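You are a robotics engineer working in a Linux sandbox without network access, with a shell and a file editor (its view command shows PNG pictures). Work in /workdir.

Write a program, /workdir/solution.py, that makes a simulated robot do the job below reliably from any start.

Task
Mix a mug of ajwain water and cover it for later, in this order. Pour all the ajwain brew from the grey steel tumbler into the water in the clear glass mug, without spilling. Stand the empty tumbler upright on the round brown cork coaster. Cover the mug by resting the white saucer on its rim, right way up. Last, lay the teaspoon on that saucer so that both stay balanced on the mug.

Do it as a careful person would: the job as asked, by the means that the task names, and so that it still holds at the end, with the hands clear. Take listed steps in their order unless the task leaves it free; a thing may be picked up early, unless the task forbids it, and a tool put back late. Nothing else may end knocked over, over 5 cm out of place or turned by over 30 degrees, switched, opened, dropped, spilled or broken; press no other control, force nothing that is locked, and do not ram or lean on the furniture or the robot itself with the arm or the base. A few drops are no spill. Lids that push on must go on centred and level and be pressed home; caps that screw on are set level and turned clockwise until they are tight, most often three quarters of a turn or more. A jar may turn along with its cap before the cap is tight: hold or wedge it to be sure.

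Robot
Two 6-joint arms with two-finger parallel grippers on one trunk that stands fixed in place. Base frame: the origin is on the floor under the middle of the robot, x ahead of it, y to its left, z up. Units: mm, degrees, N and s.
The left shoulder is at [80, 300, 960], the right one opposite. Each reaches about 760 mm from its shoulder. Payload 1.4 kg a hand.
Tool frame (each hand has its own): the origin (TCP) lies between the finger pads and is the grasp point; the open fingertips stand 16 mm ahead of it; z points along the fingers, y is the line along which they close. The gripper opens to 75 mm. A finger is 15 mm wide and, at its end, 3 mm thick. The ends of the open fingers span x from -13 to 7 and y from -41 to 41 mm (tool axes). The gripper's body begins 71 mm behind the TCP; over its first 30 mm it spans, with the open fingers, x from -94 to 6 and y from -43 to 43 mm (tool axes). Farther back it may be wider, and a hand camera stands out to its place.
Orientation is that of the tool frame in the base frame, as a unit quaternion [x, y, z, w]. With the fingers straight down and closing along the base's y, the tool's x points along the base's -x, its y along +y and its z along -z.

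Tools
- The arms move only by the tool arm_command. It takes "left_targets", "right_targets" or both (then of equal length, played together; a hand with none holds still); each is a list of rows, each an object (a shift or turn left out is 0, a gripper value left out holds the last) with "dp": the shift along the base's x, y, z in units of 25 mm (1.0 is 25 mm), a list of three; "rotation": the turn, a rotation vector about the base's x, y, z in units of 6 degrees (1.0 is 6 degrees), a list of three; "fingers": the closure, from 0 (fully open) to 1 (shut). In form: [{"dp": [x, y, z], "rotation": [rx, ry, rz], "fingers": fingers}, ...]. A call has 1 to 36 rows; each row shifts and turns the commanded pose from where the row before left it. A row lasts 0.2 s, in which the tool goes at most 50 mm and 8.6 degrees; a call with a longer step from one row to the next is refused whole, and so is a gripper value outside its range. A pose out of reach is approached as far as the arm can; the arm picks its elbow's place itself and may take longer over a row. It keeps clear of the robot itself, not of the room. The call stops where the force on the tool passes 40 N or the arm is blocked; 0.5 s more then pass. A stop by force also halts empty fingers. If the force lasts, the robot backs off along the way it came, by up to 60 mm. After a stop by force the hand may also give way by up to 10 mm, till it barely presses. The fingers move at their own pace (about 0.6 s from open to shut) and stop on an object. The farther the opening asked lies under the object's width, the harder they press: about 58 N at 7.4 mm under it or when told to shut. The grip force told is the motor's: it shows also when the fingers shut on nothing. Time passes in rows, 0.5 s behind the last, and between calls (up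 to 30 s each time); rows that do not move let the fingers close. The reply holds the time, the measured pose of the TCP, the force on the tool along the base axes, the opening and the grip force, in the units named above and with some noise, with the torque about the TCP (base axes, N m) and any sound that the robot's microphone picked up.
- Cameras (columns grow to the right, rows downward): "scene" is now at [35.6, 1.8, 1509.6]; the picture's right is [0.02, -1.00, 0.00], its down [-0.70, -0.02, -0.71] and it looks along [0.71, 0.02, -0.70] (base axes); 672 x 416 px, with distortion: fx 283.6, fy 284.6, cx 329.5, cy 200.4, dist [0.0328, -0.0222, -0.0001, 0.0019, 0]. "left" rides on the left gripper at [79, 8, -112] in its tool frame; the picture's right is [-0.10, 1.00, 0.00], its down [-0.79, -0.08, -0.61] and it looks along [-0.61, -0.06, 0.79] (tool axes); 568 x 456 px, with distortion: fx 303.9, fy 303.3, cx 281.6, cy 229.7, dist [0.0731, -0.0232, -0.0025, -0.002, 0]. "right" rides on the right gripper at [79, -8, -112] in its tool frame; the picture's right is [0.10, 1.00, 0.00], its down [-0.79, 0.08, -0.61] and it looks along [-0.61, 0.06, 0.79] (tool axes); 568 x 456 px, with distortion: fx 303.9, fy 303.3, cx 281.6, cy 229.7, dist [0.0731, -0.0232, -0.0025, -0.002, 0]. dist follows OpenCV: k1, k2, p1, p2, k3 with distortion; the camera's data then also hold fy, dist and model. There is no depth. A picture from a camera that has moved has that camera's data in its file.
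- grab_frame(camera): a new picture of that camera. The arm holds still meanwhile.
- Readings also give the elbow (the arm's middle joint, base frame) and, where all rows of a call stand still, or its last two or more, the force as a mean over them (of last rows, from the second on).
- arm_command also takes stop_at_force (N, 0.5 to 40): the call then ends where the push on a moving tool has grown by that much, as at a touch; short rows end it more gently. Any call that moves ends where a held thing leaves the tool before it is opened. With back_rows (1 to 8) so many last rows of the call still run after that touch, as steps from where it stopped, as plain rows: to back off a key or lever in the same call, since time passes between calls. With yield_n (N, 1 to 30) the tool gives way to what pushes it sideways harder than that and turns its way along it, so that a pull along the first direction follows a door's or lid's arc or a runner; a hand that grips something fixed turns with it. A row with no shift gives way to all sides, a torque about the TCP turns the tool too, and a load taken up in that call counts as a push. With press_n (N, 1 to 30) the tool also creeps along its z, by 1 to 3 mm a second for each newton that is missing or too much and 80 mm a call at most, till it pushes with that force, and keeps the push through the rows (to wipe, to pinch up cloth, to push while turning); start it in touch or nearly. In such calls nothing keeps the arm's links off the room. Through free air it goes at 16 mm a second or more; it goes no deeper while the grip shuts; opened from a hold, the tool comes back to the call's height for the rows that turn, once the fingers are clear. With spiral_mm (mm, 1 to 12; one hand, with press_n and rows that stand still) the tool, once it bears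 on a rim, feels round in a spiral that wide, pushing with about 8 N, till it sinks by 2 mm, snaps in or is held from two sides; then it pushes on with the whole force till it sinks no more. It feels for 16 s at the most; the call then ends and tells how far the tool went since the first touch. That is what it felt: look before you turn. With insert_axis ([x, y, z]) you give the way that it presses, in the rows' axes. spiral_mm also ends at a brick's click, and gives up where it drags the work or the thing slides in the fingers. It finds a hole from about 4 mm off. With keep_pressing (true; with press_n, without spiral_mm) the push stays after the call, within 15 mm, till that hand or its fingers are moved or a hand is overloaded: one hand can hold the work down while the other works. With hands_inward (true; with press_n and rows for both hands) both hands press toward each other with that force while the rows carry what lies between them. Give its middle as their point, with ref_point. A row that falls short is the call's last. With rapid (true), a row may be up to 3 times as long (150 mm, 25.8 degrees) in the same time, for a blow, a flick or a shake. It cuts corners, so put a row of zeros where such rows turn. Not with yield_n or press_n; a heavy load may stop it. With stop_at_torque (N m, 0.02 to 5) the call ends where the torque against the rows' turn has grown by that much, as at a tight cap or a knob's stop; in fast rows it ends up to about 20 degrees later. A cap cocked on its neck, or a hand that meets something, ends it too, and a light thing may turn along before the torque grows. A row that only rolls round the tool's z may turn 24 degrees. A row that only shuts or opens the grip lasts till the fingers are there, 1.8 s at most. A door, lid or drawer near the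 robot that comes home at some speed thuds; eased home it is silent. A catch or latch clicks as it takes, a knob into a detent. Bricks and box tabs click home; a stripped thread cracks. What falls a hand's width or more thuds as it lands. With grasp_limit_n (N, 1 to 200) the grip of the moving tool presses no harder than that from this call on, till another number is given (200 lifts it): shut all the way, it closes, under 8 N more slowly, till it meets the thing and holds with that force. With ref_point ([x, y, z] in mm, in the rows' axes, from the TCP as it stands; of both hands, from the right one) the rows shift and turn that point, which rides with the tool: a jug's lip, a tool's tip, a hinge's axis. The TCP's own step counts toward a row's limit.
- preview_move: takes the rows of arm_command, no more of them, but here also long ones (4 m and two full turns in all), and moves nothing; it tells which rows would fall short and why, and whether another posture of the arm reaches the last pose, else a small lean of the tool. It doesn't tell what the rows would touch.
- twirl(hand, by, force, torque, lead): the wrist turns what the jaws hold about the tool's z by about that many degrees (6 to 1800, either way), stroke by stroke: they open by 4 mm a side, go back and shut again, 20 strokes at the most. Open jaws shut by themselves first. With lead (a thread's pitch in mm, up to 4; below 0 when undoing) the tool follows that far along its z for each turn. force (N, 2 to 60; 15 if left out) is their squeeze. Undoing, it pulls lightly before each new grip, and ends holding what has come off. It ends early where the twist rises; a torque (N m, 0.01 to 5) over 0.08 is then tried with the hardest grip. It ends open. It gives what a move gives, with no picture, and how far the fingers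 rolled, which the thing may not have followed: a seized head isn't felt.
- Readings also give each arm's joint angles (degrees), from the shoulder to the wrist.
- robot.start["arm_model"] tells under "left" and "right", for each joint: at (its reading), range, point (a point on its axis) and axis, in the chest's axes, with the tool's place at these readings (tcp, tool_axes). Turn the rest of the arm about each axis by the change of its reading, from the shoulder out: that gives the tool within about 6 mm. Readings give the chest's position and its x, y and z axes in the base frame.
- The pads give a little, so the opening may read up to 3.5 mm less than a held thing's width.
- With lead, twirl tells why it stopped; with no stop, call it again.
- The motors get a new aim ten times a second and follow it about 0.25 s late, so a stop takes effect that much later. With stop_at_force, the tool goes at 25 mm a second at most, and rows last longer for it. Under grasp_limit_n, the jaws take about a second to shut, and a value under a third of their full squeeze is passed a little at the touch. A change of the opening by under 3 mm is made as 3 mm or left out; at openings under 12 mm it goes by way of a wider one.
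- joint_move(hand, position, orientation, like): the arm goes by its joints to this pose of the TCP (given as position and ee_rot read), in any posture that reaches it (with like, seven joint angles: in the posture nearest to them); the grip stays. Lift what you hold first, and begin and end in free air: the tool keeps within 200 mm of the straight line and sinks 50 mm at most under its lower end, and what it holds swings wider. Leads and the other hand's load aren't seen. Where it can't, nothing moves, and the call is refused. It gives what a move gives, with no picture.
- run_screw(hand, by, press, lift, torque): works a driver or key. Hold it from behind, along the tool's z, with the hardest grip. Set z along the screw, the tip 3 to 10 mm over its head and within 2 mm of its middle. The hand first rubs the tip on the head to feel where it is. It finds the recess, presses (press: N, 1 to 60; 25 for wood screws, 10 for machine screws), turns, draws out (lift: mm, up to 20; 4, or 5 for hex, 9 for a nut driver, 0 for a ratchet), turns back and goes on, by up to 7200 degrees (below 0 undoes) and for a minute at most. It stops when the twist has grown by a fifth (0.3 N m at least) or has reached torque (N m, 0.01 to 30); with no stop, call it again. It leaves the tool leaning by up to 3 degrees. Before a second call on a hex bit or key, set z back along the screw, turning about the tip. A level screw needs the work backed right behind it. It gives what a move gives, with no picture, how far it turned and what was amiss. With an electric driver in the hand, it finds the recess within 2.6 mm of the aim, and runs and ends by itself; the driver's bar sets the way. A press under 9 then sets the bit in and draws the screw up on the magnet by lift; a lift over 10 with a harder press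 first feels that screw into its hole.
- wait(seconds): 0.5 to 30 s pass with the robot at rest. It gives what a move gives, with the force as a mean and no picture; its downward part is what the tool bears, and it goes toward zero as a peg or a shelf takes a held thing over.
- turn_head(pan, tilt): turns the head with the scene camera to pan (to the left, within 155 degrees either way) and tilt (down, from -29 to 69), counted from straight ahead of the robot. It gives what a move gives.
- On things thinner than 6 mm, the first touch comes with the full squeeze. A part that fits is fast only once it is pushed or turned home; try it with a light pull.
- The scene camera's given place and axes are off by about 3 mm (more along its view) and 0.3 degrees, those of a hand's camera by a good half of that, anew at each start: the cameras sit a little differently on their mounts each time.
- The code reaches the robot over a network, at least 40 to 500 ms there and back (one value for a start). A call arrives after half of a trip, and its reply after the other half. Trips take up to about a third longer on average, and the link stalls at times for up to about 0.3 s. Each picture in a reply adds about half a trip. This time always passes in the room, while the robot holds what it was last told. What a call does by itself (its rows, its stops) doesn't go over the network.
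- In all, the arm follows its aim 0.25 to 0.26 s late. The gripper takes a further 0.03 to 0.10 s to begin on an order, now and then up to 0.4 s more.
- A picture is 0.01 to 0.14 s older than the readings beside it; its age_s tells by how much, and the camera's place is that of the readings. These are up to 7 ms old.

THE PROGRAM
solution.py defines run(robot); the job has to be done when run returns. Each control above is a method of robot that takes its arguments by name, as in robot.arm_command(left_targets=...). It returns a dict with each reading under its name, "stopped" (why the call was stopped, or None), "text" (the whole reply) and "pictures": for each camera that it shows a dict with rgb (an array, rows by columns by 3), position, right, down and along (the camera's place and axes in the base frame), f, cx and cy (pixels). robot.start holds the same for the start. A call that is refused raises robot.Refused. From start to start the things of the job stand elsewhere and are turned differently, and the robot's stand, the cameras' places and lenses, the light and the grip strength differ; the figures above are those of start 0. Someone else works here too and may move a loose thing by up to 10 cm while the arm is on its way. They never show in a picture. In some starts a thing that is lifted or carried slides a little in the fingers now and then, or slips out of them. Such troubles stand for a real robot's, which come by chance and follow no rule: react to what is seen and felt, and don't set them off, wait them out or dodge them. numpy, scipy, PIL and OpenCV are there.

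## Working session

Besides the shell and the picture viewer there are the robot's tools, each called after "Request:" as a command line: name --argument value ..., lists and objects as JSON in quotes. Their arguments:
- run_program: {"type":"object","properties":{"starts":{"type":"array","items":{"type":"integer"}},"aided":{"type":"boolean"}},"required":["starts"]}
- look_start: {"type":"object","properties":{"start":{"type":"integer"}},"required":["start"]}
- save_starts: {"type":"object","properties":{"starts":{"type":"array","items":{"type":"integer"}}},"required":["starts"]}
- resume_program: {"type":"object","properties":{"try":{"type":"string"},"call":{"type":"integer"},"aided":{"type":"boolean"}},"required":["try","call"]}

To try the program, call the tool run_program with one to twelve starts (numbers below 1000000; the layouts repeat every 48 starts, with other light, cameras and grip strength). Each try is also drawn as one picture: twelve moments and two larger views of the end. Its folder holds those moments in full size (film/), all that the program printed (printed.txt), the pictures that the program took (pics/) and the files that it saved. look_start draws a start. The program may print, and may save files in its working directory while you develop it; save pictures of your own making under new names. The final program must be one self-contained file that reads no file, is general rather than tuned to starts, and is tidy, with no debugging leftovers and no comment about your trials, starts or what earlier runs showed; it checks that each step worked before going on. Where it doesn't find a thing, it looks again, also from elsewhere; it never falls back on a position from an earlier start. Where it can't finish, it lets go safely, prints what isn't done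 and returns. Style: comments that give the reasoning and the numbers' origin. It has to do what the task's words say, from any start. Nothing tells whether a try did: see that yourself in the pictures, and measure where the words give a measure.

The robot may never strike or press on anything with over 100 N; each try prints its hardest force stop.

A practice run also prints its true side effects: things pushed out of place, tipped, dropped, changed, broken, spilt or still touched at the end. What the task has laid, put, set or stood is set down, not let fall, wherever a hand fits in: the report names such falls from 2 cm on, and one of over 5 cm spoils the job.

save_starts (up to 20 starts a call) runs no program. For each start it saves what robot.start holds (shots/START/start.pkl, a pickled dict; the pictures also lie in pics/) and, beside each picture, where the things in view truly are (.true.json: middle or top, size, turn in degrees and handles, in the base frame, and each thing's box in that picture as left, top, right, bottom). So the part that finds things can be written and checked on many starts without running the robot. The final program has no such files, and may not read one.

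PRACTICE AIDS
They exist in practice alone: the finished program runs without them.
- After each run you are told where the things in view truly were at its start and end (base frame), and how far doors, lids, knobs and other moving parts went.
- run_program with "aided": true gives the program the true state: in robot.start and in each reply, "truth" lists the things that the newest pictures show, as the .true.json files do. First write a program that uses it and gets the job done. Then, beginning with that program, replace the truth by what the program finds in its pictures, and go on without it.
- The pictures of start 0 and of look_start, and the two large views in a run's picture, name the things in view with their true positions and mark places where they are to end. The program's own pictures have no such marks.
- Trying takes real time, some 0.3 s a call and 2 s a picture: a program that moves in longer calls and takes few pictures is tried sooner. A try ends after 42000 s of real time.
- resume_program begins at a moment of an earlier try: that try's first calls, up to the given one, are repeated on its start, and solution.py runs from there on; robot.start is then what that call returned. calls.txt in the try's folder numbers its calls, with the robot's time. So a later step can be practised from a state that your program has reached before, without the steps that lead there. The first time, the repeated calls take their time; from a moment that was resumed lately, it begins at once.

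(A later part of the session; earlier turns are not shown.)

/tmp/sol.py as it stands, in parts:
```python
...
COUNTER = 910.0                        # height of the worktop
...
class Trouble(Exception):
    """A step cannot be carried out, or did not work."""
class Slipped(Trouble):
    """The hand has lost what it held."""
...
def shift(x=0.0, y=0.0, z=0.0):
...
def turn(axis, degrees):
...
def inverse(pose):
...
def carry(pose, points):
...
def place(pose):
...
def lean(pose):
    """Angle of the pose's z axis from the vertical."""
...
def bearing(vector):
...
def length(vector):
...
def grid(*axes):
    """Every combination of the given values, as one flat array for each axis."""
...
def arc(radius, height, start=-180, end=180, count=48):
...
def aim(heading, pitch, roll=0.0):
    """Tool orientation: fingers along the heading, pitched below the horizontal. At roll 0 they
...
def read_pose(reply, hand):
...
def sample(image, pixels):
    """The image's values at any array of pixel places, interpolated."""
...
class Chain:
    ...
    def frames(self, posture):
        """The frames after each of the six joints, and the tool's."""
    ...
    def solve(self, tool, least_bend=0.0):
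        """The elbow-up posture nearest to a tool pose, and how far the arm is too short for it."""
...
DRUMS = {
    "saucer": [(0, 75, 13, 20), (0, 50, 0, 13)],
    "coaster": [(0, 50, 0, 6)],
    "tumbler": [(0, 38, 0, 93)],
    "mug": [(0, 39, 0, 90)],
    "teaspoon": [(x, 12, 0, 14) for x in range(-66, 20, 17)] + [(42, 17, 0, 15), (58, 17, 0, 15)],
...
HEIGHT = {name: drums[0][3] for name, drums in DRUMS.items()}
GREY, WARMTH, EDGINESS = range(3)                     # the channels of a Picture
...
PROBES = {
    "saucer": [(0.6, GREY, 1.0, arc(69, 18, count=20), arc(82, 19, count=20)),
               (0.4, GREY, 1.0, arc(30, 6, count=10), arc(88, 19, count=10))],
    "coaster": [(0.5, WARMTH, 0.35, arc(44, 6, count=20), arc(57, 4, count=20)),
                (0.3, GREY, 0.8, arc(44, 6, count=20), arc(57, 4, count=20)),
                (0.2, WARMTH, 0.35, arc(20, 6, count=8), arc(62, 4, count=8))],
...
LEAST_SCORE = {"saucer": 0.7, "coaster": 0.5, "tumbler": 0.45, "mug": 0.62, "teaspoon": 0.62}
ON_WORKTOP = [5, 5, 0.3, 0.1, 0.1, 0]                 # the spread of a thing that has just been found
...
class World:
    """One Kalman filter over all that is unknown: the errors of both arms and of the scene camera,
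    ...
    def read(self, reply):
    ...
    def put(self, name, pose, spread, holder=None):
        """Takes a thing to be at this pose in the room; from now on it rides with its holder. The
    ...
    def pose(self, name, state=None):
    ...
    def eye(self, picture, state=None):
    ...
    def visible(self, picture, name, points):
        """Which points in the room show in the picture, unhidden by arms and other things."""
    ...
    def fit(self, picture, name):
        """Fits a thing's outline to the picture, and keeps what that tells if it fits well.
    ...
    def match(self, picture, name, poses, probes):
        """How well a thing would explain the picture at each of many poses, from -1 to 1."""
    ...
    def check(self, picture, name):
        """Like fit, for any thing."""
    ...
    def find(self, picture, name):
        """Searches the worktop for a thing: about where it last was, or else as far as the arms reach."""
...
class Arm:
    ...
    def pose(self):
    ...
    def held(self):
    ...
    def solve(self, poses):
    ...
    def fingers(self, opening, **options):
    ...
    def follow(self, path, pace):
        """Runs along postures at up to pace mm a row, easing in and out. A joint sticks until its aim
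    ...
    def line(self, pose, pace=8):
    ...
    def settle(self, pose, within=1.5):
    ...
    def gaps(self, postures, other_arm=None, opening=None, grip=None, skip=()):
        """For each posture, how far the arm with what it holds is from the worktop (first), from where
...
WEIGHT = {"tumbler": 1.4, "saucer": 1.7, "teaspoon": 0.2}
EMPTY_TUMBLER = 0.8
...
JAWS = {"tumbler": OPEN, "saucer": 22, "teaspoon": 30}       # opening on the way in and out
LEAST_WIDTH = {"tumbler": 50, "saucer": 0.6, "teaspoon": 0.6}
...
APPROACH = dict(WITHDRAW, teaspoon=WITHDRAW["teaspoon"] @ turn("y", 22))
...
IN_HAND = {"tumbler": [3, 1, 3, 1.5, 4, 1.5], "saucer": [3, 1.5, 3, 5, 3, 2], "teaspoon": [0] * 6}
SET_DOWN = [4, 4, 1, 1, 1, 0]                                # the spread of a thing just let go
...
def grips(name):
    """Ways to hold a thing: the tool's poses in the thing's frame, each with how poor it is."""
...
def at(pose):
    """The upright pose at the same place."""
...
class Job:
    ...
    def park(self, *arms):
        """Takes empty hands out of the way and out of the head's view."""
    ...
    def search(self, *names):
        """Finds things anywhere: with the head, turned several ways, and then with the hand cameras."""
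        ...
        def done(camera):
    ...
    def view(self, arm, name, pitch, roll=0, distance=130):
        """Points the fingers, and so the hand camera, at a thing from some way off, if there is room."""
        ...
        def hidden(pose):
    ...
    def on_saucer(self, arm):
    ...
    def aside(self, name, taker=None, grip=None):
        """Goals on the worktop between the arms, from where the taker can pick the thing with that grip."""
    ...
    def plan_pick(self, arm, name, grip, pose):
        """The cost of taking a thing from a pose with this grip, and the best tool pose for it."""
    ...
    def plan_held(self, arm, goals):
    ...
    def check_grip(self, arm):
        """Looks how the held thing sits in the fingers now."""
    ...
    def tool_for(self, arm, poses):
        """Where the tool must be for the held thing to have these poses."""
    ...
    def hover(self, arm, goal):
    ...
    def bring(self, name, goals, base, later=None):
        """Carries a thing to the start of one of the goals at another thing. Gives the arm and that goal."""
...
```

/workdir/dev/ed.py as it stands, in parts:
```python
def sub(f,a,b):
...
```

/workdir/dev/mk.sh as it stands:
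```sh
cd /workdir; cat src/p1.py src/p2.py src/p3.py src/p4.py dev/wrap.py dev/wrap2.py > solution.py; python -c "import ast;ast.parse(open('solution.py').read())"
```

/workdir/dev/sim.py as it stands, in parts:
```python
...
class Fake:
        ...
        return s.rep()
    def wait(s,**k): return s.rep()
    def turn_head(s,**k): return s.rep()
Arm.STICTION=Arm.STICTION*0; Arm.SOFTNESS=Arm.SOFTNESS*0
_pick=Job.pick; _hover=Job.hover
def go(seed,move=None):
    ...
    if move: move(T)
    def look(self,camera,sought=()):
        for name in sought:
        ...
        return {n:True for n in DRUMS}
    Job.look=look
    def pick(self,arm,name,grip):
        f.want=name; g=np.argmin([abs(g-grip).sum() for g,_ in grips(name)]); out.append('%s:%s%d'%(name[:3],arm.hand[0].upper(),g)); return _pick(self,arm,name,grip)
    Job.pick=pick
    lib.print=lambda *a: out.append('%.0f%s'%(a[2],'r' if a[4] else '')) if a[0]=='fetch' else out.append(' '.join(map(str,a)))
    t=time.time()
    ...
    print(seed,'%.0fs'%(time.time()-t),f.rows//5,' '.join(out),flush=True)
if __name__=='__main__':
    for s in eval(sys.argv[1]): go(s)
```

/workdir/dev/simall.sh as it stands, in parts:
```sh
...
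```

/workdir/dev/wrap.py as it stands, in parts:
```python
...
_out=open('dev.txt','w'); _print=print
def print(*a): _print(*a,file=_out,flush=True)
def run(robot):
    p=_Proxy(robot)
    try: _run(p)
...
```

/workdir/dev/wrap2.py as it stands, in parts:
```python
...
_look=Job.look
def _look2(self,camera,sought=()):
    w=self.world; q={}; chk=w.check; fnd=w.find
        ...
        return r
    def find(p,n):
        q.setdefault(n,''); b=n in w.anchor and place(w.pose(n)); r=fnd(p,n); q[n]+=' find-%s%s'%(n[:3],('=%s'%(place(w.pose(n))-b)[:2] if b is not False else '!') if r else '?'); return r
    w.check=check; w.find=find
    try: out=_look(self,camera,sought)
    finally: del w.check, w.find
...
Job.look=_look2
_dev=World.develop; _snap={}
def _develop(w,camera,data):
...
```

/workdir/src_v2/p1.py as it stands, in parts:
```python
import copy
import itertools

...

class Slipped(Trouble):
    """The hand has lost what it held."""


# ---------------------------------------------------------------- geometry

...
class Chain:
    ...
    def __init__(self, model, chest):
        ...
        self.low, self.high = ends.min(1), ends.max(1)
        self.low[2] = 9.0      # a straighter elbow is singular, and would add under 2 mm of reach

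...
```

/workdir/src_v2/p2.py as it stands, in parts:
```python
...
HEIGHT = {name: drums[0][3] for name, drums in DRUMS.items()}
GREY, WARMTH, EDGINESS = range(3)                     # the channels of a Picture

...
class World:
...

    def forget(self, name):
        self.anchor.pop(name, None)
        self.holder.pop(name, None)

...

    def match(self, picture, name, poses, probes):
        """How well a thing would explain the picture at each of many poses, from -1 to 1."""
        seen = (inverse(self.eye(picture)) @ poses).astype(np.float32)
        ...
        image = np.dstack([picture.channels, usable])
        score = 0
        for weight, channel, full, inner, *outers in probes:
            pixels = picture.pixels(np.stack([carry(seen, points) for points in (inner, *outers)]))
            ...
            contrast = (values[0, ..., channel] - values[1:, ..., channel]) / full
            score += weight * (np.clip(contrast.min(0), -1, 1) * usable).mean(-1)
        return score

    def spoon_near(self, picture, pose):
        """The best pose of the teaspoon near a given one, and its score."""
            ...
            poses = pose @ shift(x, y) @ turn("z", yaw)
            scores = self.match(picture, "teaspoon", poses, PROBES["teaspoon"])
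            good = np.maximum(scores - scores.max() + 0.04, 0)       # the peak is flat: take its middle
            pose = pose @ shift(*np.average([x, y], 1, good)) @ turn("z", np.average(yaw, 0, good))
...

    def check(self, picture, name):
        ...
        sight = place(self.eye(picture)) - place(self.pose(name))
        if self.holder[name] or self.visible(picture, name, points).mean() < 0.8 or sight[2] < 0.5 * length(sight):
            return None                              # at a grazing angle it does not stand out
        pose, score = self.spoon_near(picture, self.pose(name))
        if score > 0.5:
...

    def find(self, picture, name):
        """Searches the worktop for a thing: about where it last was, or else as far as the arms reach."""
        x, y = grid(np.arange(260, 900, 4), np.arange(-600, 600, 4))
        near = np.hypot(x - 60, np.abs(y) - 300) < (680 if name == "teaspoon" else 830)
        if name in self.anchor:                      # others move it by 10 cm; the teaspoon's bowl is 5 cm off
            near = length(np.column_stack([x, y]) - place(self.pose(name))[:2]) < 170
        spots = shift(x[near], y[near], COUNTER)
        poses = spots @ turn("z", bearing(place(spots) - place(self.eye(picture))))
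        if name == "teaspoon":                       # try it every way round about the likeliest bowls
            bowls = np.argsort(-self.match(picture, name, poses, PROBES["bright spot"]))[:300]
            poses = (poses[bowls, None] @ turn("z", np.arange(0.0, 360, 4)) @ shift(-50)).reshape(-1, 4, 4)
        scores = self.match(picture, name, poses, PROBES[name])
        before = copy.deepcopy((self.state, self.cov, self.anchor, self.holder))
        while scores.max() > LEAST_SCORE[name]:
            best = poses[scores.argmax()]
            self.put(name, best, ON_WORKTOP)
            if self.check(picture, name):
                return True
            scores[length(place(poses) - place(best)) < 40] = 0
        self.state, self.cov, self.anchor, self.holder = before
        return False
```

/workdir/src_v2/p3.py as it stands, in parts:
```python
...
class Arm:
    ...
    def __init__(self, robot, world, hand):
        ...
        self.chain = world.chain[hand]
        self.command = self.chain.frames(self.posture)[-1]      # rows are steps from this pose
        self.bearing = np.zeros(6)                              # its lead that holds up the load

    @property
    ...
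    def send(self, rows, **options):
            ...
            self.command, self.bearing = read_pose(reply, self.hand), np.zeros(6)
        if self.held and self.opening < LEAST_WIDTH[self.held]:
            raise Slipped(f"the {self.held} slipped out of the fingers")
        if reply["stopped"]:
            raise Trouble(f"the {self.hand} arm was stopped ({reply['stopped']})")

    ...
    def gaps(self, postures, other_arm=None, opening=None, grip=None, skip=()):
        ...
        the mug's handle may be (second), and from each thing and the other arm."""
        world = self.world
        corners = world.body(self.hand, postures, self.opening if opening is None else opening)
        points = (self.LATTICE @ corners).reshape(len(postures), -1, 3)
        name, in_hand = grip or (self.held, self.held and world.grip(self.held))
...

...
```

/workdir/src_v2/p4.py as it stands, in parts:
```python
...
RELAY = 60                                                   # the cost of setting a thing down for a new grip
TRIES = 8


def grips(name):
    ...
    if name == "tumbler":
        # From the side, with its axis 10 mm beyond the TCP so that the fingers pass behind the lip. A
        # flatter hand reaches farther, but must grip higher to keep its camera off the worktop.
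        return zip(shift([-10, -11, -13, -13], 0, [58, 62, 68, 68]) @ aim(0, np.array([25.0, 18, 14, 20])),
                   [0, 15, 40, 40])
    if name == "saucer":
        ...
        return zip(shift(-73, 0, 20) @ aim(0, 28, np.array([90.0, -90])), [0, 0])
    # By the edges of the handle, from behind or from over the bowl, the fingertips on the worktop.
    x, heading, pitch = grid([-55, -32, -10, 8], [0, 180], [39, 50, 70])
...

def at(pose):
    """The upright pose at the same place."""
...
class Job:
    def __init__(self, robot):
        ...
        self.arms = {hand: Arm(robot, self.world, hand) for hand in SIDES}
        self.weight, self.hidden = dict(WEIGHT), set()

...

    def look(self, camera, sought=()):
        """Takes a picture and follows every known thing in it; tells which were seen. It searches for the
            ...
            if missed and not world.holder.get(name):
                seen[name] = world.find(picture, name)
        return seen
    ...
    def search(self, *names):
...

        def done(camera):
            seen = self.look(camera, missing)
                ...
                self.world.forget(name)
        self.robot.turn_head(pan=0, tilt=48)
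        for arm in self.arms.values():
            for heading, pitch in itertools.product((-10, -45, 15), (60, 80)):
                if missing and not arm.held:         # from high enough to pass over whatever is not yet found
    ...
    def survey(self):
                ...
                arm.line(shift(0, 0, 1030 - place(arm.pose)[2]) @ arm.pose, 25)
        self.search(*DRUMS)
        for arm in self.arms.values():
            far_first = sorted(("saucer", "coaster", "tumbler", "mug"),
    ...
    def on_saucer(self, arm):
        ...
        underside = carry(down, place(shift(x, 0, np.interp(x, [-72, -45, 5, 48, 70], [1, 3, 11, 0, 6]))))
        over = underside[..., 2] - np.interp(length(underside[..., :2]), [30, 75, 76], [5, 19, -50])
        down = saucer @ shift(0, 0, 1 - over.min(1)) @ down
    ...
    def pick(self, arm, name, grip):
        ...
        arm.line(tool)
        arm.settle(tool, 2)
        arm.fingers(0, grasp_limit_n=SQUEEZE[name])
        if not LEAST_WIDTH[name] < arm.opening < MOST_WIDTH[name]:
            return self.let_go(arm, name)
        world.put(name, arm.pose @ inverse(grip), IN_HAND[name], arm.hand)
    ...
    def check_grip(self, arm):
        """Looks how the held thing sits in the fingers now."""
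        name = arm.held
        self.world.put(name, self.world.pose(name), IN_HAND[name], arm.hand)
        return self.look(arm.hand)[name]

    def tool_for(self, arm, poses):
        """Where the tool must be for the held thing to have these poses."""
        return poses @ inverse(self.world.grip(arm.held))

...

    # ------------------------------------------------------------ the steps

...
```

View /workdir/dev/t.png

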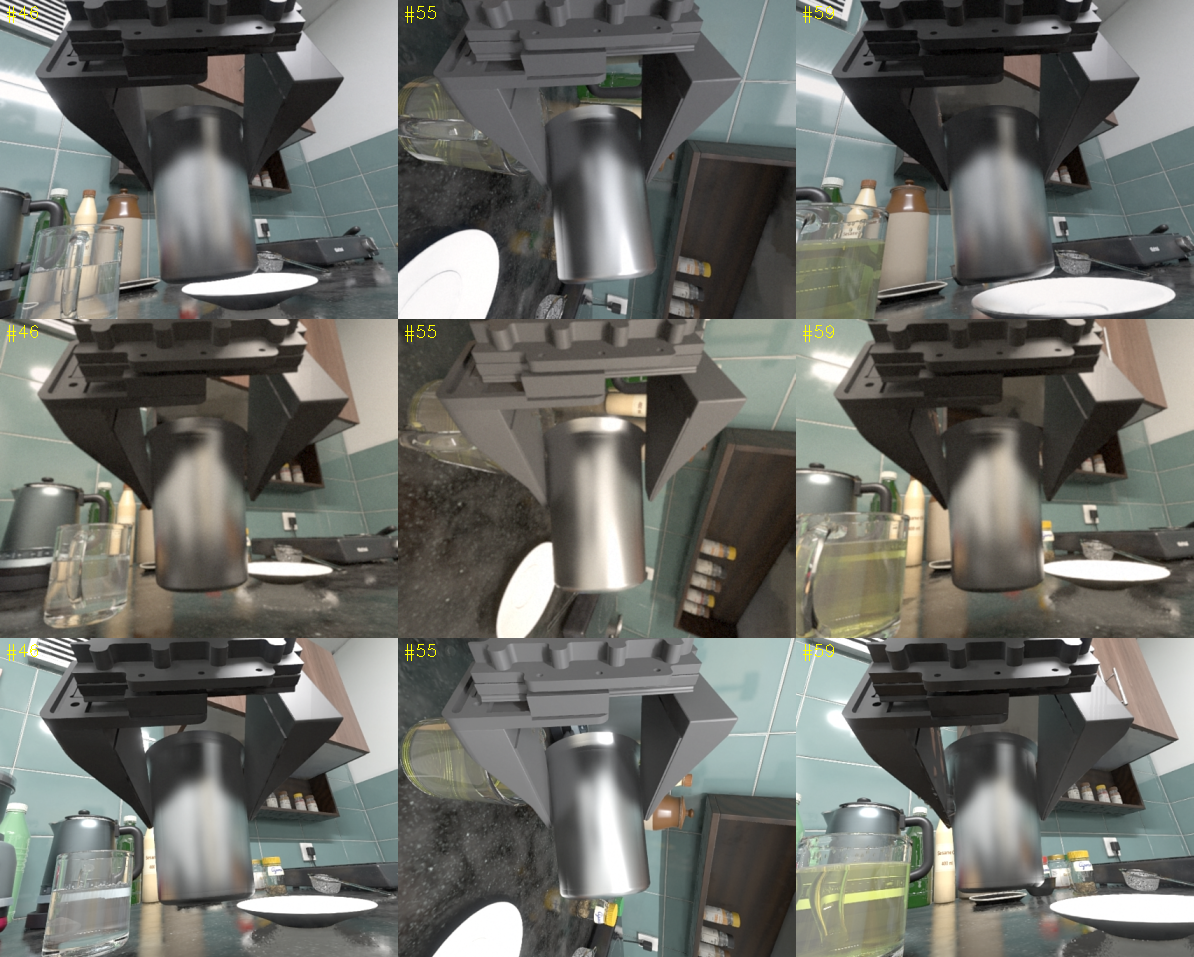

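```bash
cd /workdir/dev; cat > /tmp/e.py <<'E'
from ed import *
sub(1,"self.low[2] = 9.0      # a straighter elbow is singular, and would add under 2 mm of reach",
      "self.low[2] = 16.0     # a straighter elbow is all but singular, and would add only 5 mm of reach")

# ---- world
sub(2,'''    def forget(self, name):
''','''    def drop(self, name):
        """Takes a thing that has left the hand to stand right under where it was."""
        x, y, z = place(self.pose(name))
        tops = [place(self.pose(other))[2] + HEIGHT[other] for other in ("coaster", "mug")
                if length(place(self.pose(other))[:2] - [x, y]) < 35 and name != "teaspoon"]
        self.load[self.holder[name]] = 0.0
        self.put(name, shift(x, y, max([COUNTER, *tops])) @ turn("z", bearing(self.pose(name)[:3, 0])), ON_WORKTOP)

    def forget(self, name):
''')
sub(2,'''    def match(self, picture, name, poses, probes):
        """How well a thing would explain the picture at each of many poses, from -1 to 1."""''',
'''    def match(self, picture, name, poses, probes, enough=1.0):
        """How well a thing would explain the picture at each of many poses, from -1 to 1. A full score
        needs this share of the probes to be in view."""''')
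sub(2,"        score = 0\n","        score = share = 0\n")
sub(2,'''* usable).mean(-1)
        return score
''','''* usable).mean(-1)
            share += weight * usable.mean(-1)
        return score / np.maximum(share, enough)
''')
sub(2,'poses, PROBES["teaspoon"])\n            good','poses, PROBES["teaspoon"], enough=0.65)\n            good')
cut(2,'    def find(self, picture, name):',None,'''    def find(self, picture, name):
        """Searches for a thing: about where it last was, or else on all the worktop within reach."""
        x, y = grid(np.arange(260, 900, 4), np.arange(-600, 600, 4))
        near, levels = np.hypot(x - 60, np.abs(y) - 300) < (680 if name == "teaspoon" else 830), {COUNTER}
        if name in self.anchor:                      # others move it by 10 cm; the teaspoon's bowl is 5 cm off
            last = place(self.pose(name))
            near = length(np.column_stack([x, y]) - last[:2]) < 170
            if name != "teaspoon" and last[2] > COUNTER + 3:
                levels.add(last[2])
        spots = np.vstack([shift(x[near], y[near], level) for level in levels])
        poses = spots @ turn("z", bearing(place(spots) - place(self.eye(picture))))
        if name == "teaspoon":                       # try it every way round about the likeliest bowls
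            bowls = np.argsort(-self.match(picture, name, poses, PROBES["bright spot"]))[:300]
            poses = (poses[bowls, None] @ turn("z", np.arange(0.0, 360, 4)) @ shift(-50)).reshape(-1, 4, 4)
        scores = self.match(picture, name, poses, PROBES[name])
        before = copy.deepcopy((self.state, self.cov, self.anchor, self.holder))
        while scores.max() > LEAST_SCORE[name]:
            best = poses[scores.argmax()]
            self.put(name, best, ON_WORKTOP)
            if self.check(picture, name):
                return True
            scores[length(place(poses) - place(best)) < 40] = 0
        self.state, self.cov, self.anchor, self.holder = before
        return False

    def colours(self, picture, name, points):
        """The logarithms of red, green and blue at those points of a thing that are in view."""
        points = carry(self.pose(name), points)
        pixels = picture.pixels(carry(inverse(self.eye(picture)), points))
        return sample(picture.log, pixels)[self.visible(picture, name, points)]

    def yellowness(self, picture):
        """How yellow the water in the mug is; not a number if it is hidden."""
        colours = self.colours(picture, "mug", np.vstack([arc(22, z, count=12) for z in (25, 35, 45)]))
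        return np.median(colours[:, 1] - colours[:, 2]) if len(colours) > 8 else np.nan

    def dark_share(self, picture):
        """The share of the saucer's dish that something darker than its white covers."""
        dish = np.vstack([arc(radius, np.interp(radius, *DISH), count=2 * radius) for radius in range(3, 64, 3)])
        grey = self.colours(picture, "saucer", dish).mean(1)
        return (grey < np.median(grey) - 0.25).sum() / len(dish) if len(grey) else 0.0
''')
sub(2,"GREY, WARMTH, EDGINESS =","DISH = [30, 75, 76], [5, 19, -50]                     # radii and heights of the saucer's upper side\nGREY, WARMTH, EDGINESS =")
sub(4,"np.interp(length(underside[..., :2]), [30, 75, 76], [5, 19, -50])","np.interp(length(underside[..., :2]), *DISH)")

# ---- arm
sub(3,'''        self.command = self.chain.frames(self.posture)[-1]      # rows are steps from this pose
        self.bearing = np.zeros(6)                              # its lead that holds up the load
''','''        self.command = read_pose(robot.start, hand)             # rows are steps from this pose
        self.bearing = np.zeros(6)                              # its lead that holds up the load
        world.read(robot.joint_move(hand=hand, position=robot.start[hand + "_position"],    # makes it exactly that
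                                    orientation=robot.start[hand + "_ee_rot"], like=robot.start[hand + "_joint angles"]))
''')
sub(3,'''        if self.held and self.opening < LEAST_WIDTH[self.held]:
            raise Slipped(f"the {self.held} slipped out of the fingers")
''','''        name = self.held
        if name and (self.opening < LEAST_WIDTH[name] or "left the tool" in (reply["stopped"] or "")):
            self.world.drop(name)
            raise Trouble(f"the {name} slipped out of the fingers")
''')
sub(1,'''class Slipped(Trouble):
    """The hand has lost what it held."""


''','')

# ---- job
sub(4,'''zip(shift([-10, -11, -13, -13], 0, [58, 62, 68, 68]) @ aim(0, np.array([25.0, 18, 14, 20])),
                   [0, 15, 40, 40])''','''zip(shift(-12, 0, [58, 62, 68, 68]) @ aim(0, np.array([22.0, 18, 14, 20])), [0, 10, 40, 40])''')
sub(4,"with its axis 10 mm beyond","with its axis 12 mm beyond")
cut(4,"    # By the edges of the handle, from behind","def at(pose)",'''    # By the edges of the handle, from behind or from over the bowl, the fingertips on the worktop. Toward
    # the bowl the handle stands higher, and so lies deeper between the pads.
    x, heading, pitch = grid([-45, -25, -5, 10], [0, 180], [39, 50, 70])
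    tips = 16 * np.sin(np.radians(pitch)) + 7 * np.cos(np.radians(pitch))
    return zip(shift(x, 0, tips) @ turn("z", heading) @ shift(-6) @ aim(0, pitch),
               np.interp(x, [-45, -25, -5, 10], [35, 10, 0, 5]) + np.abs(pitch - 50) / 5)


''')
sub(4,'''    def look(self, camera, sought=()):''','''    def picture(self, camera):
        return self.world.develop(camera, self.robot.grab_frame(camera=camera)["pictures"][camera])

    def look(self, camera, sought=()):''')
sub(4,'''        world = self.world
        picture = world.develop(camera, self.robot.grab_frame(camera=camera)["pictures"][camera])
''','''        world, picture = self.world, self.picture(camera)
''')
sub(4,'''        arm.settle(tool, 2)
        arm.fingers(0''','''        arm.settle(tool, 2)
        if name == "teaspoon":                       # makes sure that the fingertips are down on the worktop
            arm.line(shift(0, 0, -3) @ tool)
        arm.fingers(0''')
sub(4,'''        name = arm.held
        self.world.put(name, self.world.pose(name), IN_HAND[name], arm.hand)
        return self.look(arm.hand)[name]
''','''        name = arm.held
        for widen in (1, 2.5):
            self.world.put(name, self.world.pose(name), widen * np.array(IN_HAND[name]), arm.hand)
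            if self.look(arm.hand)[name] is not False:
                return
        self.world.put(name, self.world.pose(name), IN_HAND[name], arm.hand)
''')
cut(4,"    # ------------------------------------------------------------ the steps",None,'''    def clear_hands(self):
        """After a slip or a stop: empty hands open, back out the way they point, and park."""
        for arm in self.arms.values():
            if not arm.held and place(arm.pose)[0] > 280:
                arm.fingers(max(arm.opening, JAWS["teaspoon"]))
                arm.line(shift(0, 0, 15) @ arm.pose @ shift(0, 0, -55))
        self.park()

    def give_up(self):
        """Stands whatever is still held on a free spot of the worktop, and takes the hands away."""
        for arm in self.arms.values():
            if arm.held:
                goal = self.plan_held(arm, self.aside(arm.held))[2]
                if goal is None:
                    raise Trouble(f"no free spot for the {arm.held}, which the {arm.hand} hand still holds")
                self.hover(arm, goal)
                self.set_down(arm, goal[-1])
        self.park()

    # ------------------------------------------------------------ the steps

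    def pour(self):
        """Tips the tumbler out over the mug, following it in the fingers as it goes."""
        world = self.world
        if not world.holder["tumbler"]:
            self.search("tumbler")
        arm, goal = self.bring("tumbler", self.over_mug, "mug", self.on_coaster)
        if np.isnan(self.plain_water):
            self.plain_water = world.yellowness(self.picture(arm.hand))

        def move(poses, pace):
            arm.follow(arm.solve(self.tool_for(arm, poses))[0], pace)

        try:
            move(goal[:6], 14)
            for stretch in (goal[6:8], goal[8:11], goal[11:], goal[-1:]):
                self.check_grip(arm)
                world.load[arm.hand] = np.interp(lean(stretch[-1]), [60, 95], [self.weight["tumbler"], EMPTY_TUMBLER])
                move(stretch, 5)
            self.robot.wait(seconds=3)               # the last of it drains
            tipped = lean(world.pose("tumbler"))
            self.weight["tumbler"] = world.load[arm.hand]
        finally:
            if arm.held:                             # back the same way, so that drips still land in the mug
                move(goal[lean(goal) < lean(world.pose("tumbler")) + 1][::-1], 16)
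        self.check_grip(arm)
        tint = world.yellowness(self.picture(arm.hand)) - self.plain_water
        print("tint", tipped, tint)
        if tipped < 97 or tint < 0.04:               # the brew turns the water yellow
            raise Trouble("the brew has not gone into the mug")

    def rests_on(self, name, base):
        """Looks where a thing is, with the hands out of the way. Tells whether it sits well on its base."""
        world = self.world
        self.park()
        if name == "teaspoon":                       # it covers a twentieth of the dish
            self.search(base)
            if world.dark_share(self.picture("scene")) > 0.02:
                return True
        self.search(name)
        offset = place(inverse(world.pose(base)) @ world.pose(name))
        return name != "teaspoon" and length(offset[:2]) < CENTRED[name] and offset[2] > HEIGHT[base] - 8

    def put_on(self, name, goals, base):
        if self.world.holder[name] or not self.rests_on(name, base):
            arm, goal = self.bring(name, goals, base)
            self.set_down(arm, goal[-1])
            if not self.rests_on(name, base):
                raise Trouble(f"the {name} does not sit well on the {base}")

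    def insist(self, step):
        """Carries out a step; after trouble it clears the hands and starts that step afresh."""
        for attempts_left in reversed(range(ATTEMPTS)):
            try:
                return step()
            except (Trouble, self.robot.Refused) as trouble:
                print("trouble:", trouble)
                self.clear_hands()
                if not attempts_left:
                    raise


def run(robot):
    job = Job(robot)
    placing = [("stand the tumbler on the coaster", lambda: job.put_on("tumbler", job.on_coaster, "coaster")),
               ("cover the mug with the saucer", lambda: job.put_on("saucer", job.on_mug, "mug")),
               ("lay the teaspoon on the saucer", lambda: job.put_on("teaspoon", job.on_saucer, "saucer"))]
    steps = [("find the things", job.survey), ("pour the brew into the mug", job.pour), *placing]
    try:
        while steps:
            job.insist(steps[0][1])
            steps.pop(0)
        print("Done.")
    except (Trouble, robot.Refused) as trouble:
        print(f"Cannot go on: {trouble}. Not done:", "; ".join(what for what, _ in steps))
        try:
            job.give_up()
        except (Trouble, robot.Refused) as trouble:
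            print(f"The hands are not clear: {trouble}.")
''')
sub(4,"self.weight, self.hidden = dict(WEIGHT), set()","self.weight, self.hidden, self.plain_water = dict(WEIGHT), set(), np.nan")
sub(4,"TRIES = 8\n","CENTRED = {\"tumbler\": 28, \"saucer\": 14}                    # how far each may sit from its base's middle\nTRIES, ATTEMPTS = 8, 4\n")
E
PYTHONPATH=. python /tmp/e.py; cat > d3.py <<'E'
from replay import *
for run in ('013_start0','013_start2','013_start3'):
    print(run,[(n,round(float(w.yellowness(pic)),2)) for n,w,pic,r in views(run) if pic.camera=='left' and 44<n<63])
    print([(n,round(float(w.dark_share(pic)),3)) for n,w,pic,r in views(run) if pic.camera=='scene' and n>105])
E
python d3.py
```

```text
013_start0 [(45, 0.11), (46, 0.11), (49, 0.02), (51, 0.04), (53, 0.09), (55, 0.08), (59, 0.26), (62, nan)]
[(112, 0.0), (116, 0.0), (119, 0.0), (130, 0.0), (135, 0.0), (138, 0.0), (158, 0.053), (177, 0.031)]
013_start2 [(45, 0.16), (46, 0.16), (49, 0.12), (51, 0.12), (53, 0.18), (55, nan), (59, 0.27), (62, 0.44)]
[(109, 0.0), (122, 0.0), (127, 0.0), (130, 0.0), (149, 0.042), (168, 0.018)]
013_start3 [(45, 0.03), (46, 0.02), (49, 0.04), (51, 0.03), (53, 0.12), (55, 0.16), (59, 0.26), (61, 0.41), (62, 0.41)]
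[(116, 0.0), (120, 0.0), (123, 0.0)]
```

```bash
cd /workdir/dev; cat > d4.py <<'E'
from replay import *
dish = np.vstack([arc(radius, np.interp(radius, *DISH), count=2 * radius) for radius in range(3, 64, 3)])
def sh(w,pic):
    g=w.colours(pic,'saucer',dish).mean(1); return np.array([(g<np.median(g)-t).sum()/len(dish) for t in (.08,.12,.16,.2,.25)])*100
for run,n in (('013_start0',177),('013_start2',168)):
    for n,w,pic,r in views(run,[n]): print(run,sh(w,pic))
o=[]
for s in range(60):
    d,T=shot(s); w=World(d); pic=w.develop('scene',d['pictures']['scene']); w.put('saucer',T['saucer'],ON_WORKTOP)
    if w.fit(pic,'saucer'): o.append(sh(w,pic))
print(len(o),np.percentile(o,[50,80,90,100],axis=0))
E
python d4.py
```

```text
013_start0 [7.29 5.84 4.69 3.75 3.1 ]
013_start2 [7.14 4.62 2.81 2.24 1.8 ]
60 [[ 0.    0.    0.    0.    0.  ]
 [ 0.    0.    0.    0.    0.  ]
 [ 0.3   0.    0.    0.    0.  ]
 [21.28 18.04 15.44 15.15 14.5 ]]
```

```bash
cd /workdir/dev; cat > /tmp/e.py <<'E'
from ed import *
sub(2,"np.median(grey) - 0.25","np.median(grey) - 0.12")
sub(2,'''    def forget(self, name):
        self.anchor.pop(name, None)
        self.holder.pop(name, None)

''','')
sub(2,'''    def find(self, picture, name):
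        """Searches for a thing: about where it last was, or else on all the worktop within reach."""''',
'''    def find(self, picture, name, anywhere=False):
        """Searches for a thing about where it last was, or on all the worktop within reach."""''')
sub(2,"        if name in self.anchor:                      # others","        if name in self.anchor and not anywhere:     # others")
sub(2,'''        if self.holder[name] or self.visible(picture, name, points).mean() < 0.8 or sight[2] < 0.5 * length(sight):
            return None                              # at a grazing angle it does not stand out
''','''        if (points[:, 2].mean() > COUNTER + 20 or self.holder[name] or sight[2] < 0.5 * length(sight)
                or self.visible(picture, name, points).mean() < 0.8):
            return None                              # it only stands out on the worktop, and seen from above
''')
sub(3,'''        world.read(robot.joint_move(hand=hand, position=robot.start[hand + "_position"],    # makes it exactly that
                                    orientation=robot.start[hand + "_ee_rot"], like=robot.start[hand + "_joint angles"]))
''','''        with contextlib.suppress(robot.Refused):                # a move on the spot makes the robot agree on it
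            world.read(robot.joint_move(hand=hand, position=robot.start[hand + "_position"],
                                        orientation=robot.start[hand + "_ee_rot"],
                                        like=robot.start[hand + "_joint angles"]))
''')
sub(1,"import copy\n","import contextlib\nimport copy\n")
sub(4,"def look(self, camera, sought=()):","def look(self, camera, sought=(), anywhere=False):")
sub(4,"seen[name] = world.find(picture, name)","seen[name] = world.find(picture, name, anywhere)")
cut(4,'''        def done(camera):''','''        self.robot.turn_head(pan=0, tilt=48)''','''        def done(camera, anywhere=True):
            seen = self.look(camera, missing, anywhere)
            missing[:] = [name for name in missing if not seen[name]]
            return not missing

        self.park()
        if done("scene", anywhere=False):
            return
        for pan, tilt in ((0, 48), (22, 44), (-22, 44), (0, 62)):
            self.robot.turn_head(pan=pan, tilt=tilt)
            if done("scene"):
                break
''')
sub(4,'''        self.search(*DRUMS)
''','''        self.robot.turn_head(pan=0, tilt=48)
        self.search(*DRUMS)
''')
cut(4,"    def rests_on(","    def put_on",'''    def rests_on(self, name, base):
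        """Looks where a thing is, with the hands out of the way. Tells whether it sits well on its base."""
        world = self.world

        def centred():
            return length((place(world.pose(name)) - place(world.pose(base)))[:2]) < CENTRED[name]

        if name == "teaspoon" and centred():
            self.search(base)
            if world.dark_share(self.picture("scene")) > 0.02:       # it covers a twentieth of the dish
                return True
        self.search(name)
        return centred() and name != "teaspoon"

''')
sub(4,'''CENTRED = {"tumbler": 28, "saucer": 14}                    #''','''CENTRED = {"tumbler": 28, "saucer": 14, "teaspoon": 110}     #''')
sub(4,'''job.pour), *placing]''','''job.pour)]
    steps += 2 * placing                             # the second round checks that it all still holds''')
sub(4,'''"; ".join(what for what, _ in steps))''','''"; ".join(dict(steps)))''')
E
PYTHONPATH=. python /tmp/e.py
python - <<'E'
s=open('sim.py').read()
s=s.replace("    def wait(s,**k): return s.rep()\n","    def wait(s,**k): return s.rep()\n    def joint_move(s,**k): return s.rep()\n")
s=s.replace("def look(self,camera,sought=()):","def look(self,camera,sought=(),anywhere=False):")
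s=s.replace("    Job.look=look\n","    Job.look=look; Job.picture=lambda *a:None; World.yellowness=lambda *a:np.nan; World.dark_share=lambda *a:1\n")
s=s.replace("else out.append(' '.join(map(str,a)))","else a[0]=='tint' or out.append(' '.join(map(str,a)))")
s=s.replace("Arm.STICTION=","lib.ATTEMPTS=1\nArm.STICTION=")
open('sim.py','w').write(s)
s=open('wrap2.py').read()
s=s.replace("def _look2(self,camera,sought=()):","def _look2(self,camera,sought=(),anywhere=False):").replace("def find(p,n):","def find(p,n,a=False):").replace("r=fnd(p,n)","r=fnd(p,n,a)").replace("_look(self,camera,sought)","_look(self,camera,sought,anywhere)")
s=s.replace("_dev=World.develop","_ds=World.dark_share\ndef _ds2(w,p):\n    v=_ds(w,p); print('dark %.3f'%v); return v\nWorld.dark_share=_ds2\n_dev=World.develop")
open('wrap2.py','w').write(s)
s=open('wrap.py').read()
s=s.replace("def print(*a): _print(*a,file=_out,flush=True)","def print(*a):\n    _print(*a,file=_out,flush=True)\n    if str(a[0]).startswith(('trouble','Cannot','The hands','Done')): _print(*a)")
open('wrap.py','w').write(s)
E
time sh simall.sh "range(48)"
```

```text
0 13s 202 22 tum:L1 12 0 4 sau:R0 1 13 tea:R15 11 Done.
1 11s 218 19 tum:L0 19 0 2 sau:R0 1 43 tea:R15 5 Done.
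2 14s 209 14 tum:L0 13 0 2 sau:R0 1 13 tea:L12 9 Done.
3 12s 202 17 tum:L0 15 0 2 sau:L1 1 40 tea:R12 37 Done.
4 14s 207 17 tum:L0 16 0 2 sau:R1 1 23 tea:R6 9 Done.
5 18s 201 14 tum:L0 13 0 2 sau:R0 1 7 tea:R15 5 Done.
6 15s 209 50 tum:R1 11 29 2 sau:R1 1 16 tea:R21 7 Done.
7 14s 196 15 tum:R0 14 2 4 sau:R0 1 25 tea:R12 21 Done.
8 15s 202 13 tum:L0 13 0 3 sau:R0 1 47 tea:R9 4 Done.
9 16s 221 16 tum:L0 15 0 2 sau:R0 1 12 tea:R12 7 Done.
10 10s 202 14 tum:L0 14 0 3 sau:R1 1 8 tea:R15 4 Done.
11 16s 219 14 tum:L0 13 1 2 sau:R1 1 11 tea:L12 8 Done.
12 20s 204 14 tum:L0 13 1 2 sau:R1 1 9 tea:R15 5 Done.
13 7s 207 35 tum:R1 11 11 2 sau:R0 1 46 tea:R21 24 Done.
14 14s 244 74 tum:R0 14 0r 19 tum:L0 19 8 sau:R0 1 22 tea:R21 14 Done.
15 10s 209 13 tum:L0 13 0 3 sau:R0 1 7 tea:R15 4 Done.
16 13s 201 13 tum:L0 13 0 2 sau:R1 1 41 tea:R6 4 Done.
17 9s 202 15 tum:L0 13 0 2 sau:R0 1 13 tea:R21 4 Done.
18 10s 201 20 tum:L0 19 0 4 sau:R1 1 25 tea:R21 17 Done.
19 10s 215 36 tum:L1 25 0 2 sau:R1 1 49 tea:R12 45 Done.
20 9s 207 17 tum:L0 16 0 2 sau:R1 1 7 tea:R15 5 Done.
21 12s 204 13 tum:L0 13 0 2 sau:R1 1 18 tea:L6 5 Done.
22 8s 179 72 tum:R2 31 0 2 sau:R1 1 inf trouble: neither arm can take the teaspoon to its place Cannot go on: neither arm can take the teaspoon to its place. Not done: lay the teaspoon on the saucer; stand the tumbler on the coaster; cover the mug wi
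23 12s 217 19 tum:L0 18 0 2 sau:R0 1 125 tea:R6 4 Done.
24 8s 183 116 tum:L2 53 24 2 sau:R1 1 inf trouble: neither arm can take the teaspoon to its place Cannot go on: neither arm can take the teaspoon to its place. Not done: lay the teaspoon on the saucer; stand the tumbler on the coaster; cover the mug 
25 15s 213 73 tum:R0 13 178 2 sau:R0 1 23 tea:R6 4 Done.
26 11s 205 16 tum:L0 15 0 2 sau:R0 1 24 tea:L21 14 Done.
27 13s 196 13 tum:L0 13 0 2 sau:R1 1 9 tea:R12 7 Done.
28 19s 220 15 tum:L0 13 1 2 sau:L0 1 91 tea:L0 6 Done.
29 13s 195 15 tum:L0 13 0 2 sau:R0 1 7 tea:R16 5 Done.
30 50s 238 74 tum:L0 13 10r 279 tum:R3 239 2 sau:R0 1 31 tea:R21 24 Done.
31 8s 205 71 tum:R1 11 46 3 sau:R1 1 10 tea:R15 7 Done.
32 14s 219 19 tum:L0 19 0 3 sau:R0 1 48 tea:R21 22 Done.
33 8s 205 22 tum:L1 11 0 2 sau:R0 1 71 tea:R6 57 Done.
34 15s 215 73 tum:L0 13 143 4 sau:R0 1 27 tea:R15 6 Done.
35 12s 207 19 tum:L0 19 0 2 sau:R0 1 41 tea:L12 37 Done.
36 24s 204 28 tum:L0 14 12 2 sau:R1 1 9 tea:R15 7 Done.
37 16s 209 29 tum:L1 11 6 2 sau:R1 1 10 tea:R15 5 Done.
38 10s 198 16 tum:L0 14 0 4 sau:R0 1 9 tea:R15 4 Done.
39 9s 203 14 tum:L0 13 0 2 sau:R1 1 7 tea:R15 4 Done.
40 30s 212 73 tum:R0 13 11r 102 tum:L1 91 2 sau:R0 1 Done.
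41 9s 201 15 tum:L0 14 0 2 sau:R1 1 9 tea:R12 7 Done.
42 12s 207 15 tum:L0 13 0 2 sau:R1 1 7 tea:R12 5 Done.
43 15s 190 16 tum:L0 13 2 2 sau:R0 1 5 tea:R16 4 Done.
44 11s 223 15 tum:R0 13 2 2 sau:L0 1 11 tea:R15 6 Done.
45 14s 218 24 tum:L0 13 11 2 sau:R0 1 14 tea:L21 4 Done.
46 13s 198 36 tum:R1 11 15 2 sau:R0 1 7 tea:R13 5 Done.
47 10s 208 34 tum:L1 23 0 2 sau:R1 1 48 tea:R12 44 Done.
real	6m11.613s
user	10m48.914s
sys	0m5.898s
```

```bash
cd /workdir/dev; python c3.py "[22,24,25,30,34,40,23,28]"; cat > d5.py <<'E'
from sim import *
def job(seed):
    d,T=shot(seed); f=Fake(d); j=Job(f)
    for n in T: j.world.put(n,T[n],ON_WORKTOP)
    return j,T
if __name__=='__main__':
  for seed in (22,24):
    j,T=job(seed); w=j.world; w.put('saucer',at(T['mug'])@shift(0,0,89),SET_DOWN); w.put('tumbler',at(T['coaster'])@shift(0,0,6),SET_DOWN)
    for h,arm in j.arms.items():
        print(seed,h,length((place(T['mug'])-arm.chain.base)[:2]))
        poses,costs,how=j.on_saucer(arm)
        for k,(g,poor) in enumerate(grips('teaspoon')):
            q,sl=arm.solve(poses@g); i=sl.min(1).argmax()
            if sl.min(1).max()>-12: print('  ',k,'slack %.1f'%sl.min(1).max(),q[i,1].round(),'n',(sl.min(1)>.3).sum(),arm.gaps(q[i],grip=('teaspoon',inverse(g)),opening=20,skip=['saucer','mug']).min(0).round(),'pick %.0f'%j.plan_pick(arm,'teaspoon',g,T['teaspoon'])[0])
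E
python d5.py
```

```text
22 left 777.0009137703765
   0 slack -0.3 [-28. -34.  15.  48.  -0.  -0.] n 0 [ 87.  23. 100.  92.  51.] pick inf
22 right 728.4575622505405
   0 slack 32.9 [ 19. -53.  49.  33.   0.   0.] n 60 [ 87.  23. 100. 191. 173.] pick inf
   1 slack -2.8 [ 19. -38.  15.  63.   0.   0.] n 0 [ 90.  22. 100. 191. 174.] pick inf
   6 slack 21.8 [ 19. -46.  38.  38.   0.   0.] n 18 [ 90.  23. 100. 190. 165.] pick inf
   12 slack 6.0 [ 19. -38.  22.  46.   0.   0.] n 3 [ 91.  23. 100. 191. 159.] pick inf
   18 slack -8.9 [ 19. -34.  15.  49.   0.   0.] n 0 [ 87.  21. 100. 190. 156.] pick inf
24 left 737.0293345586728
   0 slack 28.7 [-25. -50.  45.  35.  -0.  -0.] n 38 [ 87.  23. 100. 214. 201.] pick inf
   1 slack -10.3 [-25. -37.  15.  63.  -0.  -0.] n 0 [ 86.  20. 100. 212. 201.] pick inf
   6 slack 16.3 [-25. -43.  32.  41.  -0.  -0.] n 7 [ 90.  23. 100. 214. 201.] pick inf
   12 slack -2.4 [-25. -34.  15.  49.  -0.  -0.] n 0 [ 90.  23. 100. 214. 201.] pick inf
24 right 728.0193953460306
   0 slack 33.1 [ 23. -53.  49.  33.   0.   0.] n 61 [ 87.  23. 100. 219. 204.] pick inf
   1 slack -2.4 [ 23. -38.  15.  63.   0.   0.] n 0 [ 90.  22. 100. 219. 205.] pick inf
   6 slack 22.1 [ 23. -47.  38.  38.   0.   0.] n 18 [ 90.  23. 100. 219. 204.] pick inf
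   12 slack 6.5 [ 23. -38.  23.  45.   0.   0.] n 3 [ 91.  23. 100. 219. 204.] pick inf
   18 slack -8.5 [ 23. -34.  15.  49.   0.   0.] n 0 [ 87.  21. 100. 222. 209.] pick inf
```

View /workdir/dev/t.png

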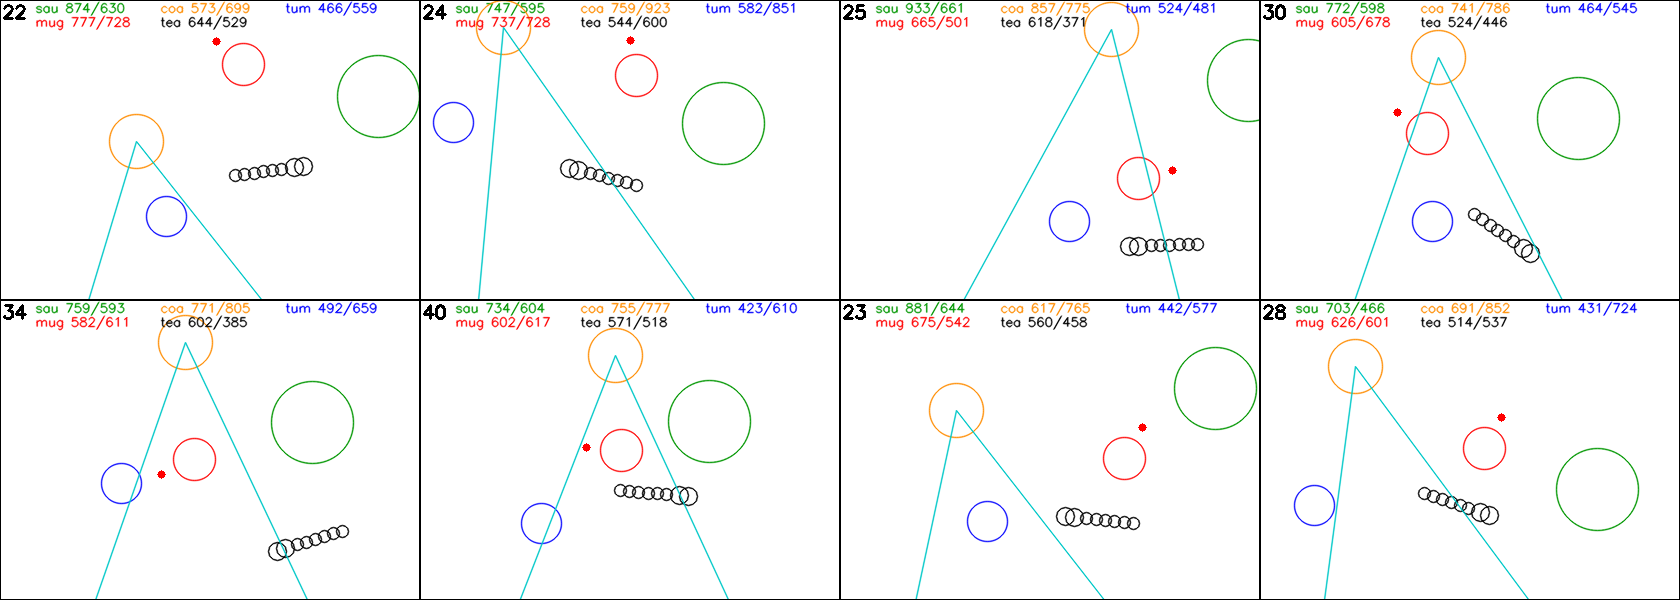

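```bash
cd /workdir/dev; cat > d6.py <<'E'
from d5 import *
for seed in (22,24,23,28):
    j,T=job(seed); w=j.world; w.put('saucer',at(T['mug'])@shift(0,0,89),SET_DOWN); w.put('tumbler',at(T['coaster'])@shift(0,0,6),SET_DOWN)
    for h,arm in j.arms.items():
        print(seed,h,'pick',{k:round(c) for k,(g,poor) in enumerate(grips('teaspoon')) if (c:=j.plan_pick(arm,'teaspoon',g,T['teaspoon'])[0])<1e9})
        o={}
        for k,(g,poor) in enumerate(grips('teaspoon')):
            swing=np.arange(-30.0,31,10); pose=T['teaspoon']; tools=at(pose) @ turn("z", bearing(pose[:3, 0])) @ at(g) @ turn("z", swing) @ inverse(at(g)) @ g
            sl=arm.solve(np.stack([tools@APPROACH['teaspoon'],tools],1))[1]; o[k]=tuple(sl[sl.min(1).argmax()].round().astype(int).tolist())
        print('    slack',{k:v for k,v in o.items() if v[1]>-25})
    holds=j.holds('teaspoon',j.on_saucer); aside=j.aside('teaspoon',*holds[0][1:]); print(holds[0][0],np.isfinite(aside(arm)[1]).sum(),[round(c) for c,_,_ in j.holds('teaspoon',aside) if c<1e9])
E
python d6.py
```

```text
22 left pick {}
    slack {0: (-48, 37), 1: (-101, 8), 6: (-61, 31), 7: (-114, -5), 12: (-73, 23), 13: (-127, -18), 18: (-83, 16)}
22 right pick {}
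    slack {3: (-9, 47), 4: (-47, 31), 6: (-49, -17), 7: (-60, -24), 9: (-6, 48), 10: (-43, 32), 12: (-42, -6), 13: (-55, -15), 15: (-5, 47), 16: (-40, 32), 18: (-37, 3), 19: (-51, -8), 21: (-4, 46), 22: (-38, 32)}
60.047463580835185 840 [0, 2, 3, 3, 5, 7, 8, 8, 9, 10, 12, 13, 13, 16, 17, 18, 23, 25, 27, 29, 29, 34, 35, 37, 38, 38, 41, 43, 43, 59, 77, 80, 82, 84, 86, 87, 89, 91, 92, 92, 107, 108, 109, 113, 148]
24 left pick {}
    slack {3: (-22, 42), 4: (-61, 23), 9: (-19, 42), 10: (-56, 24), 12: (-55, -20), 15: (-17, 42), 16: (-53, 25), 18: (-50, -12), 19: (-64, -22), 21: (-16, 41), 22: (-51, 25)}
24 right pick {}
    slack {0: (-7, 56), 1: (-60, 37), 6: (-20, 51), 7: (-73, 30), 12: (-33, 45), 13: (-86, 22), 18: (-43, 41), 19: (-96, 14)}
59.17297336156983 840 [0, 2, 3, 3, 5, 7, 8, 8, 9, 10, 12, 13, 13, 16, 17, 18, 23, 23, 24, 28, 29, 29, 35, 37, 38, 38, 41, 43, 43, 59, 69, 77, 80, 82, 84, 86, 87, 89, 91, 92, 92, 107, 109, 110, 113]
23 left pick {}
    slack {3: (-30, 45), 4: (-81, 23), 9: (-19, 50), 10: (-70, 29), 15: (-9, 54), 16: (-59, 35), 21: (-2, 56), 22: (-51, 38)}
23 right pick {0: 93, 6: 109}
    slack {0: (37, 57), 1: (21, 62), 2: (1, 9), 3: (-5, -3), 4: (-2, 3), 5: (2, 4), 6: (37, 59), 7: (20, 62), 8: (-2, 9), 9: (-7, -10), 10: (-6, -2), 11: (1, 1), 12: (37, 61), 13: (18, 63), 14: (-5, 13), 15: (-6, 0), 16: (-1, -8), 17: (-1, -4), 18: (37, 63), 19: (17, 63), 20: (-4, 6), 21: (-16, -12), 22: (-9, -2), 23: (0, -1)}
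5.691577485904493 21 [252, 255, 257, 274, 312]
28 left pick {0: 48, 6: 77, 12: 102, 18: 112}
    slack {0: (12, 44), 1: (-20, 39), 3: (-14, 23), 4: (-30, 16), 6: (12, 46), 7: (-22, 40), 9: (-20, 17), 10: (-34, 11), 12: (11, 47), 13: (-25, 40), 15: (-27, 10), 16: (-39, 0), 18: (10, 48), 19: (-27, 40), 21: (-33, 0), 22: (-44, -6)}
28 right pick {15: 123, 21: 111}
    slack {3: (-12, 54), 4: (-66, 34), 9: (3, 60), 10: (-51, 42), 15: (17, 65), 16: (-37, 48), 21: (24, 69), 22: (-26, 53), 23: (-80, -21)}
7.9778299541136635 573 [12, 12, 17, 17, 18, 20, 21, 22, 22, 24, 28, 47, 48, 49, 53, 54, 70, 71, 72, 74, 74, 77, 80, 85, 88, 89, 92, 92, 106, 115, 115, 116, 117, 137, 137, 149, 187]
```

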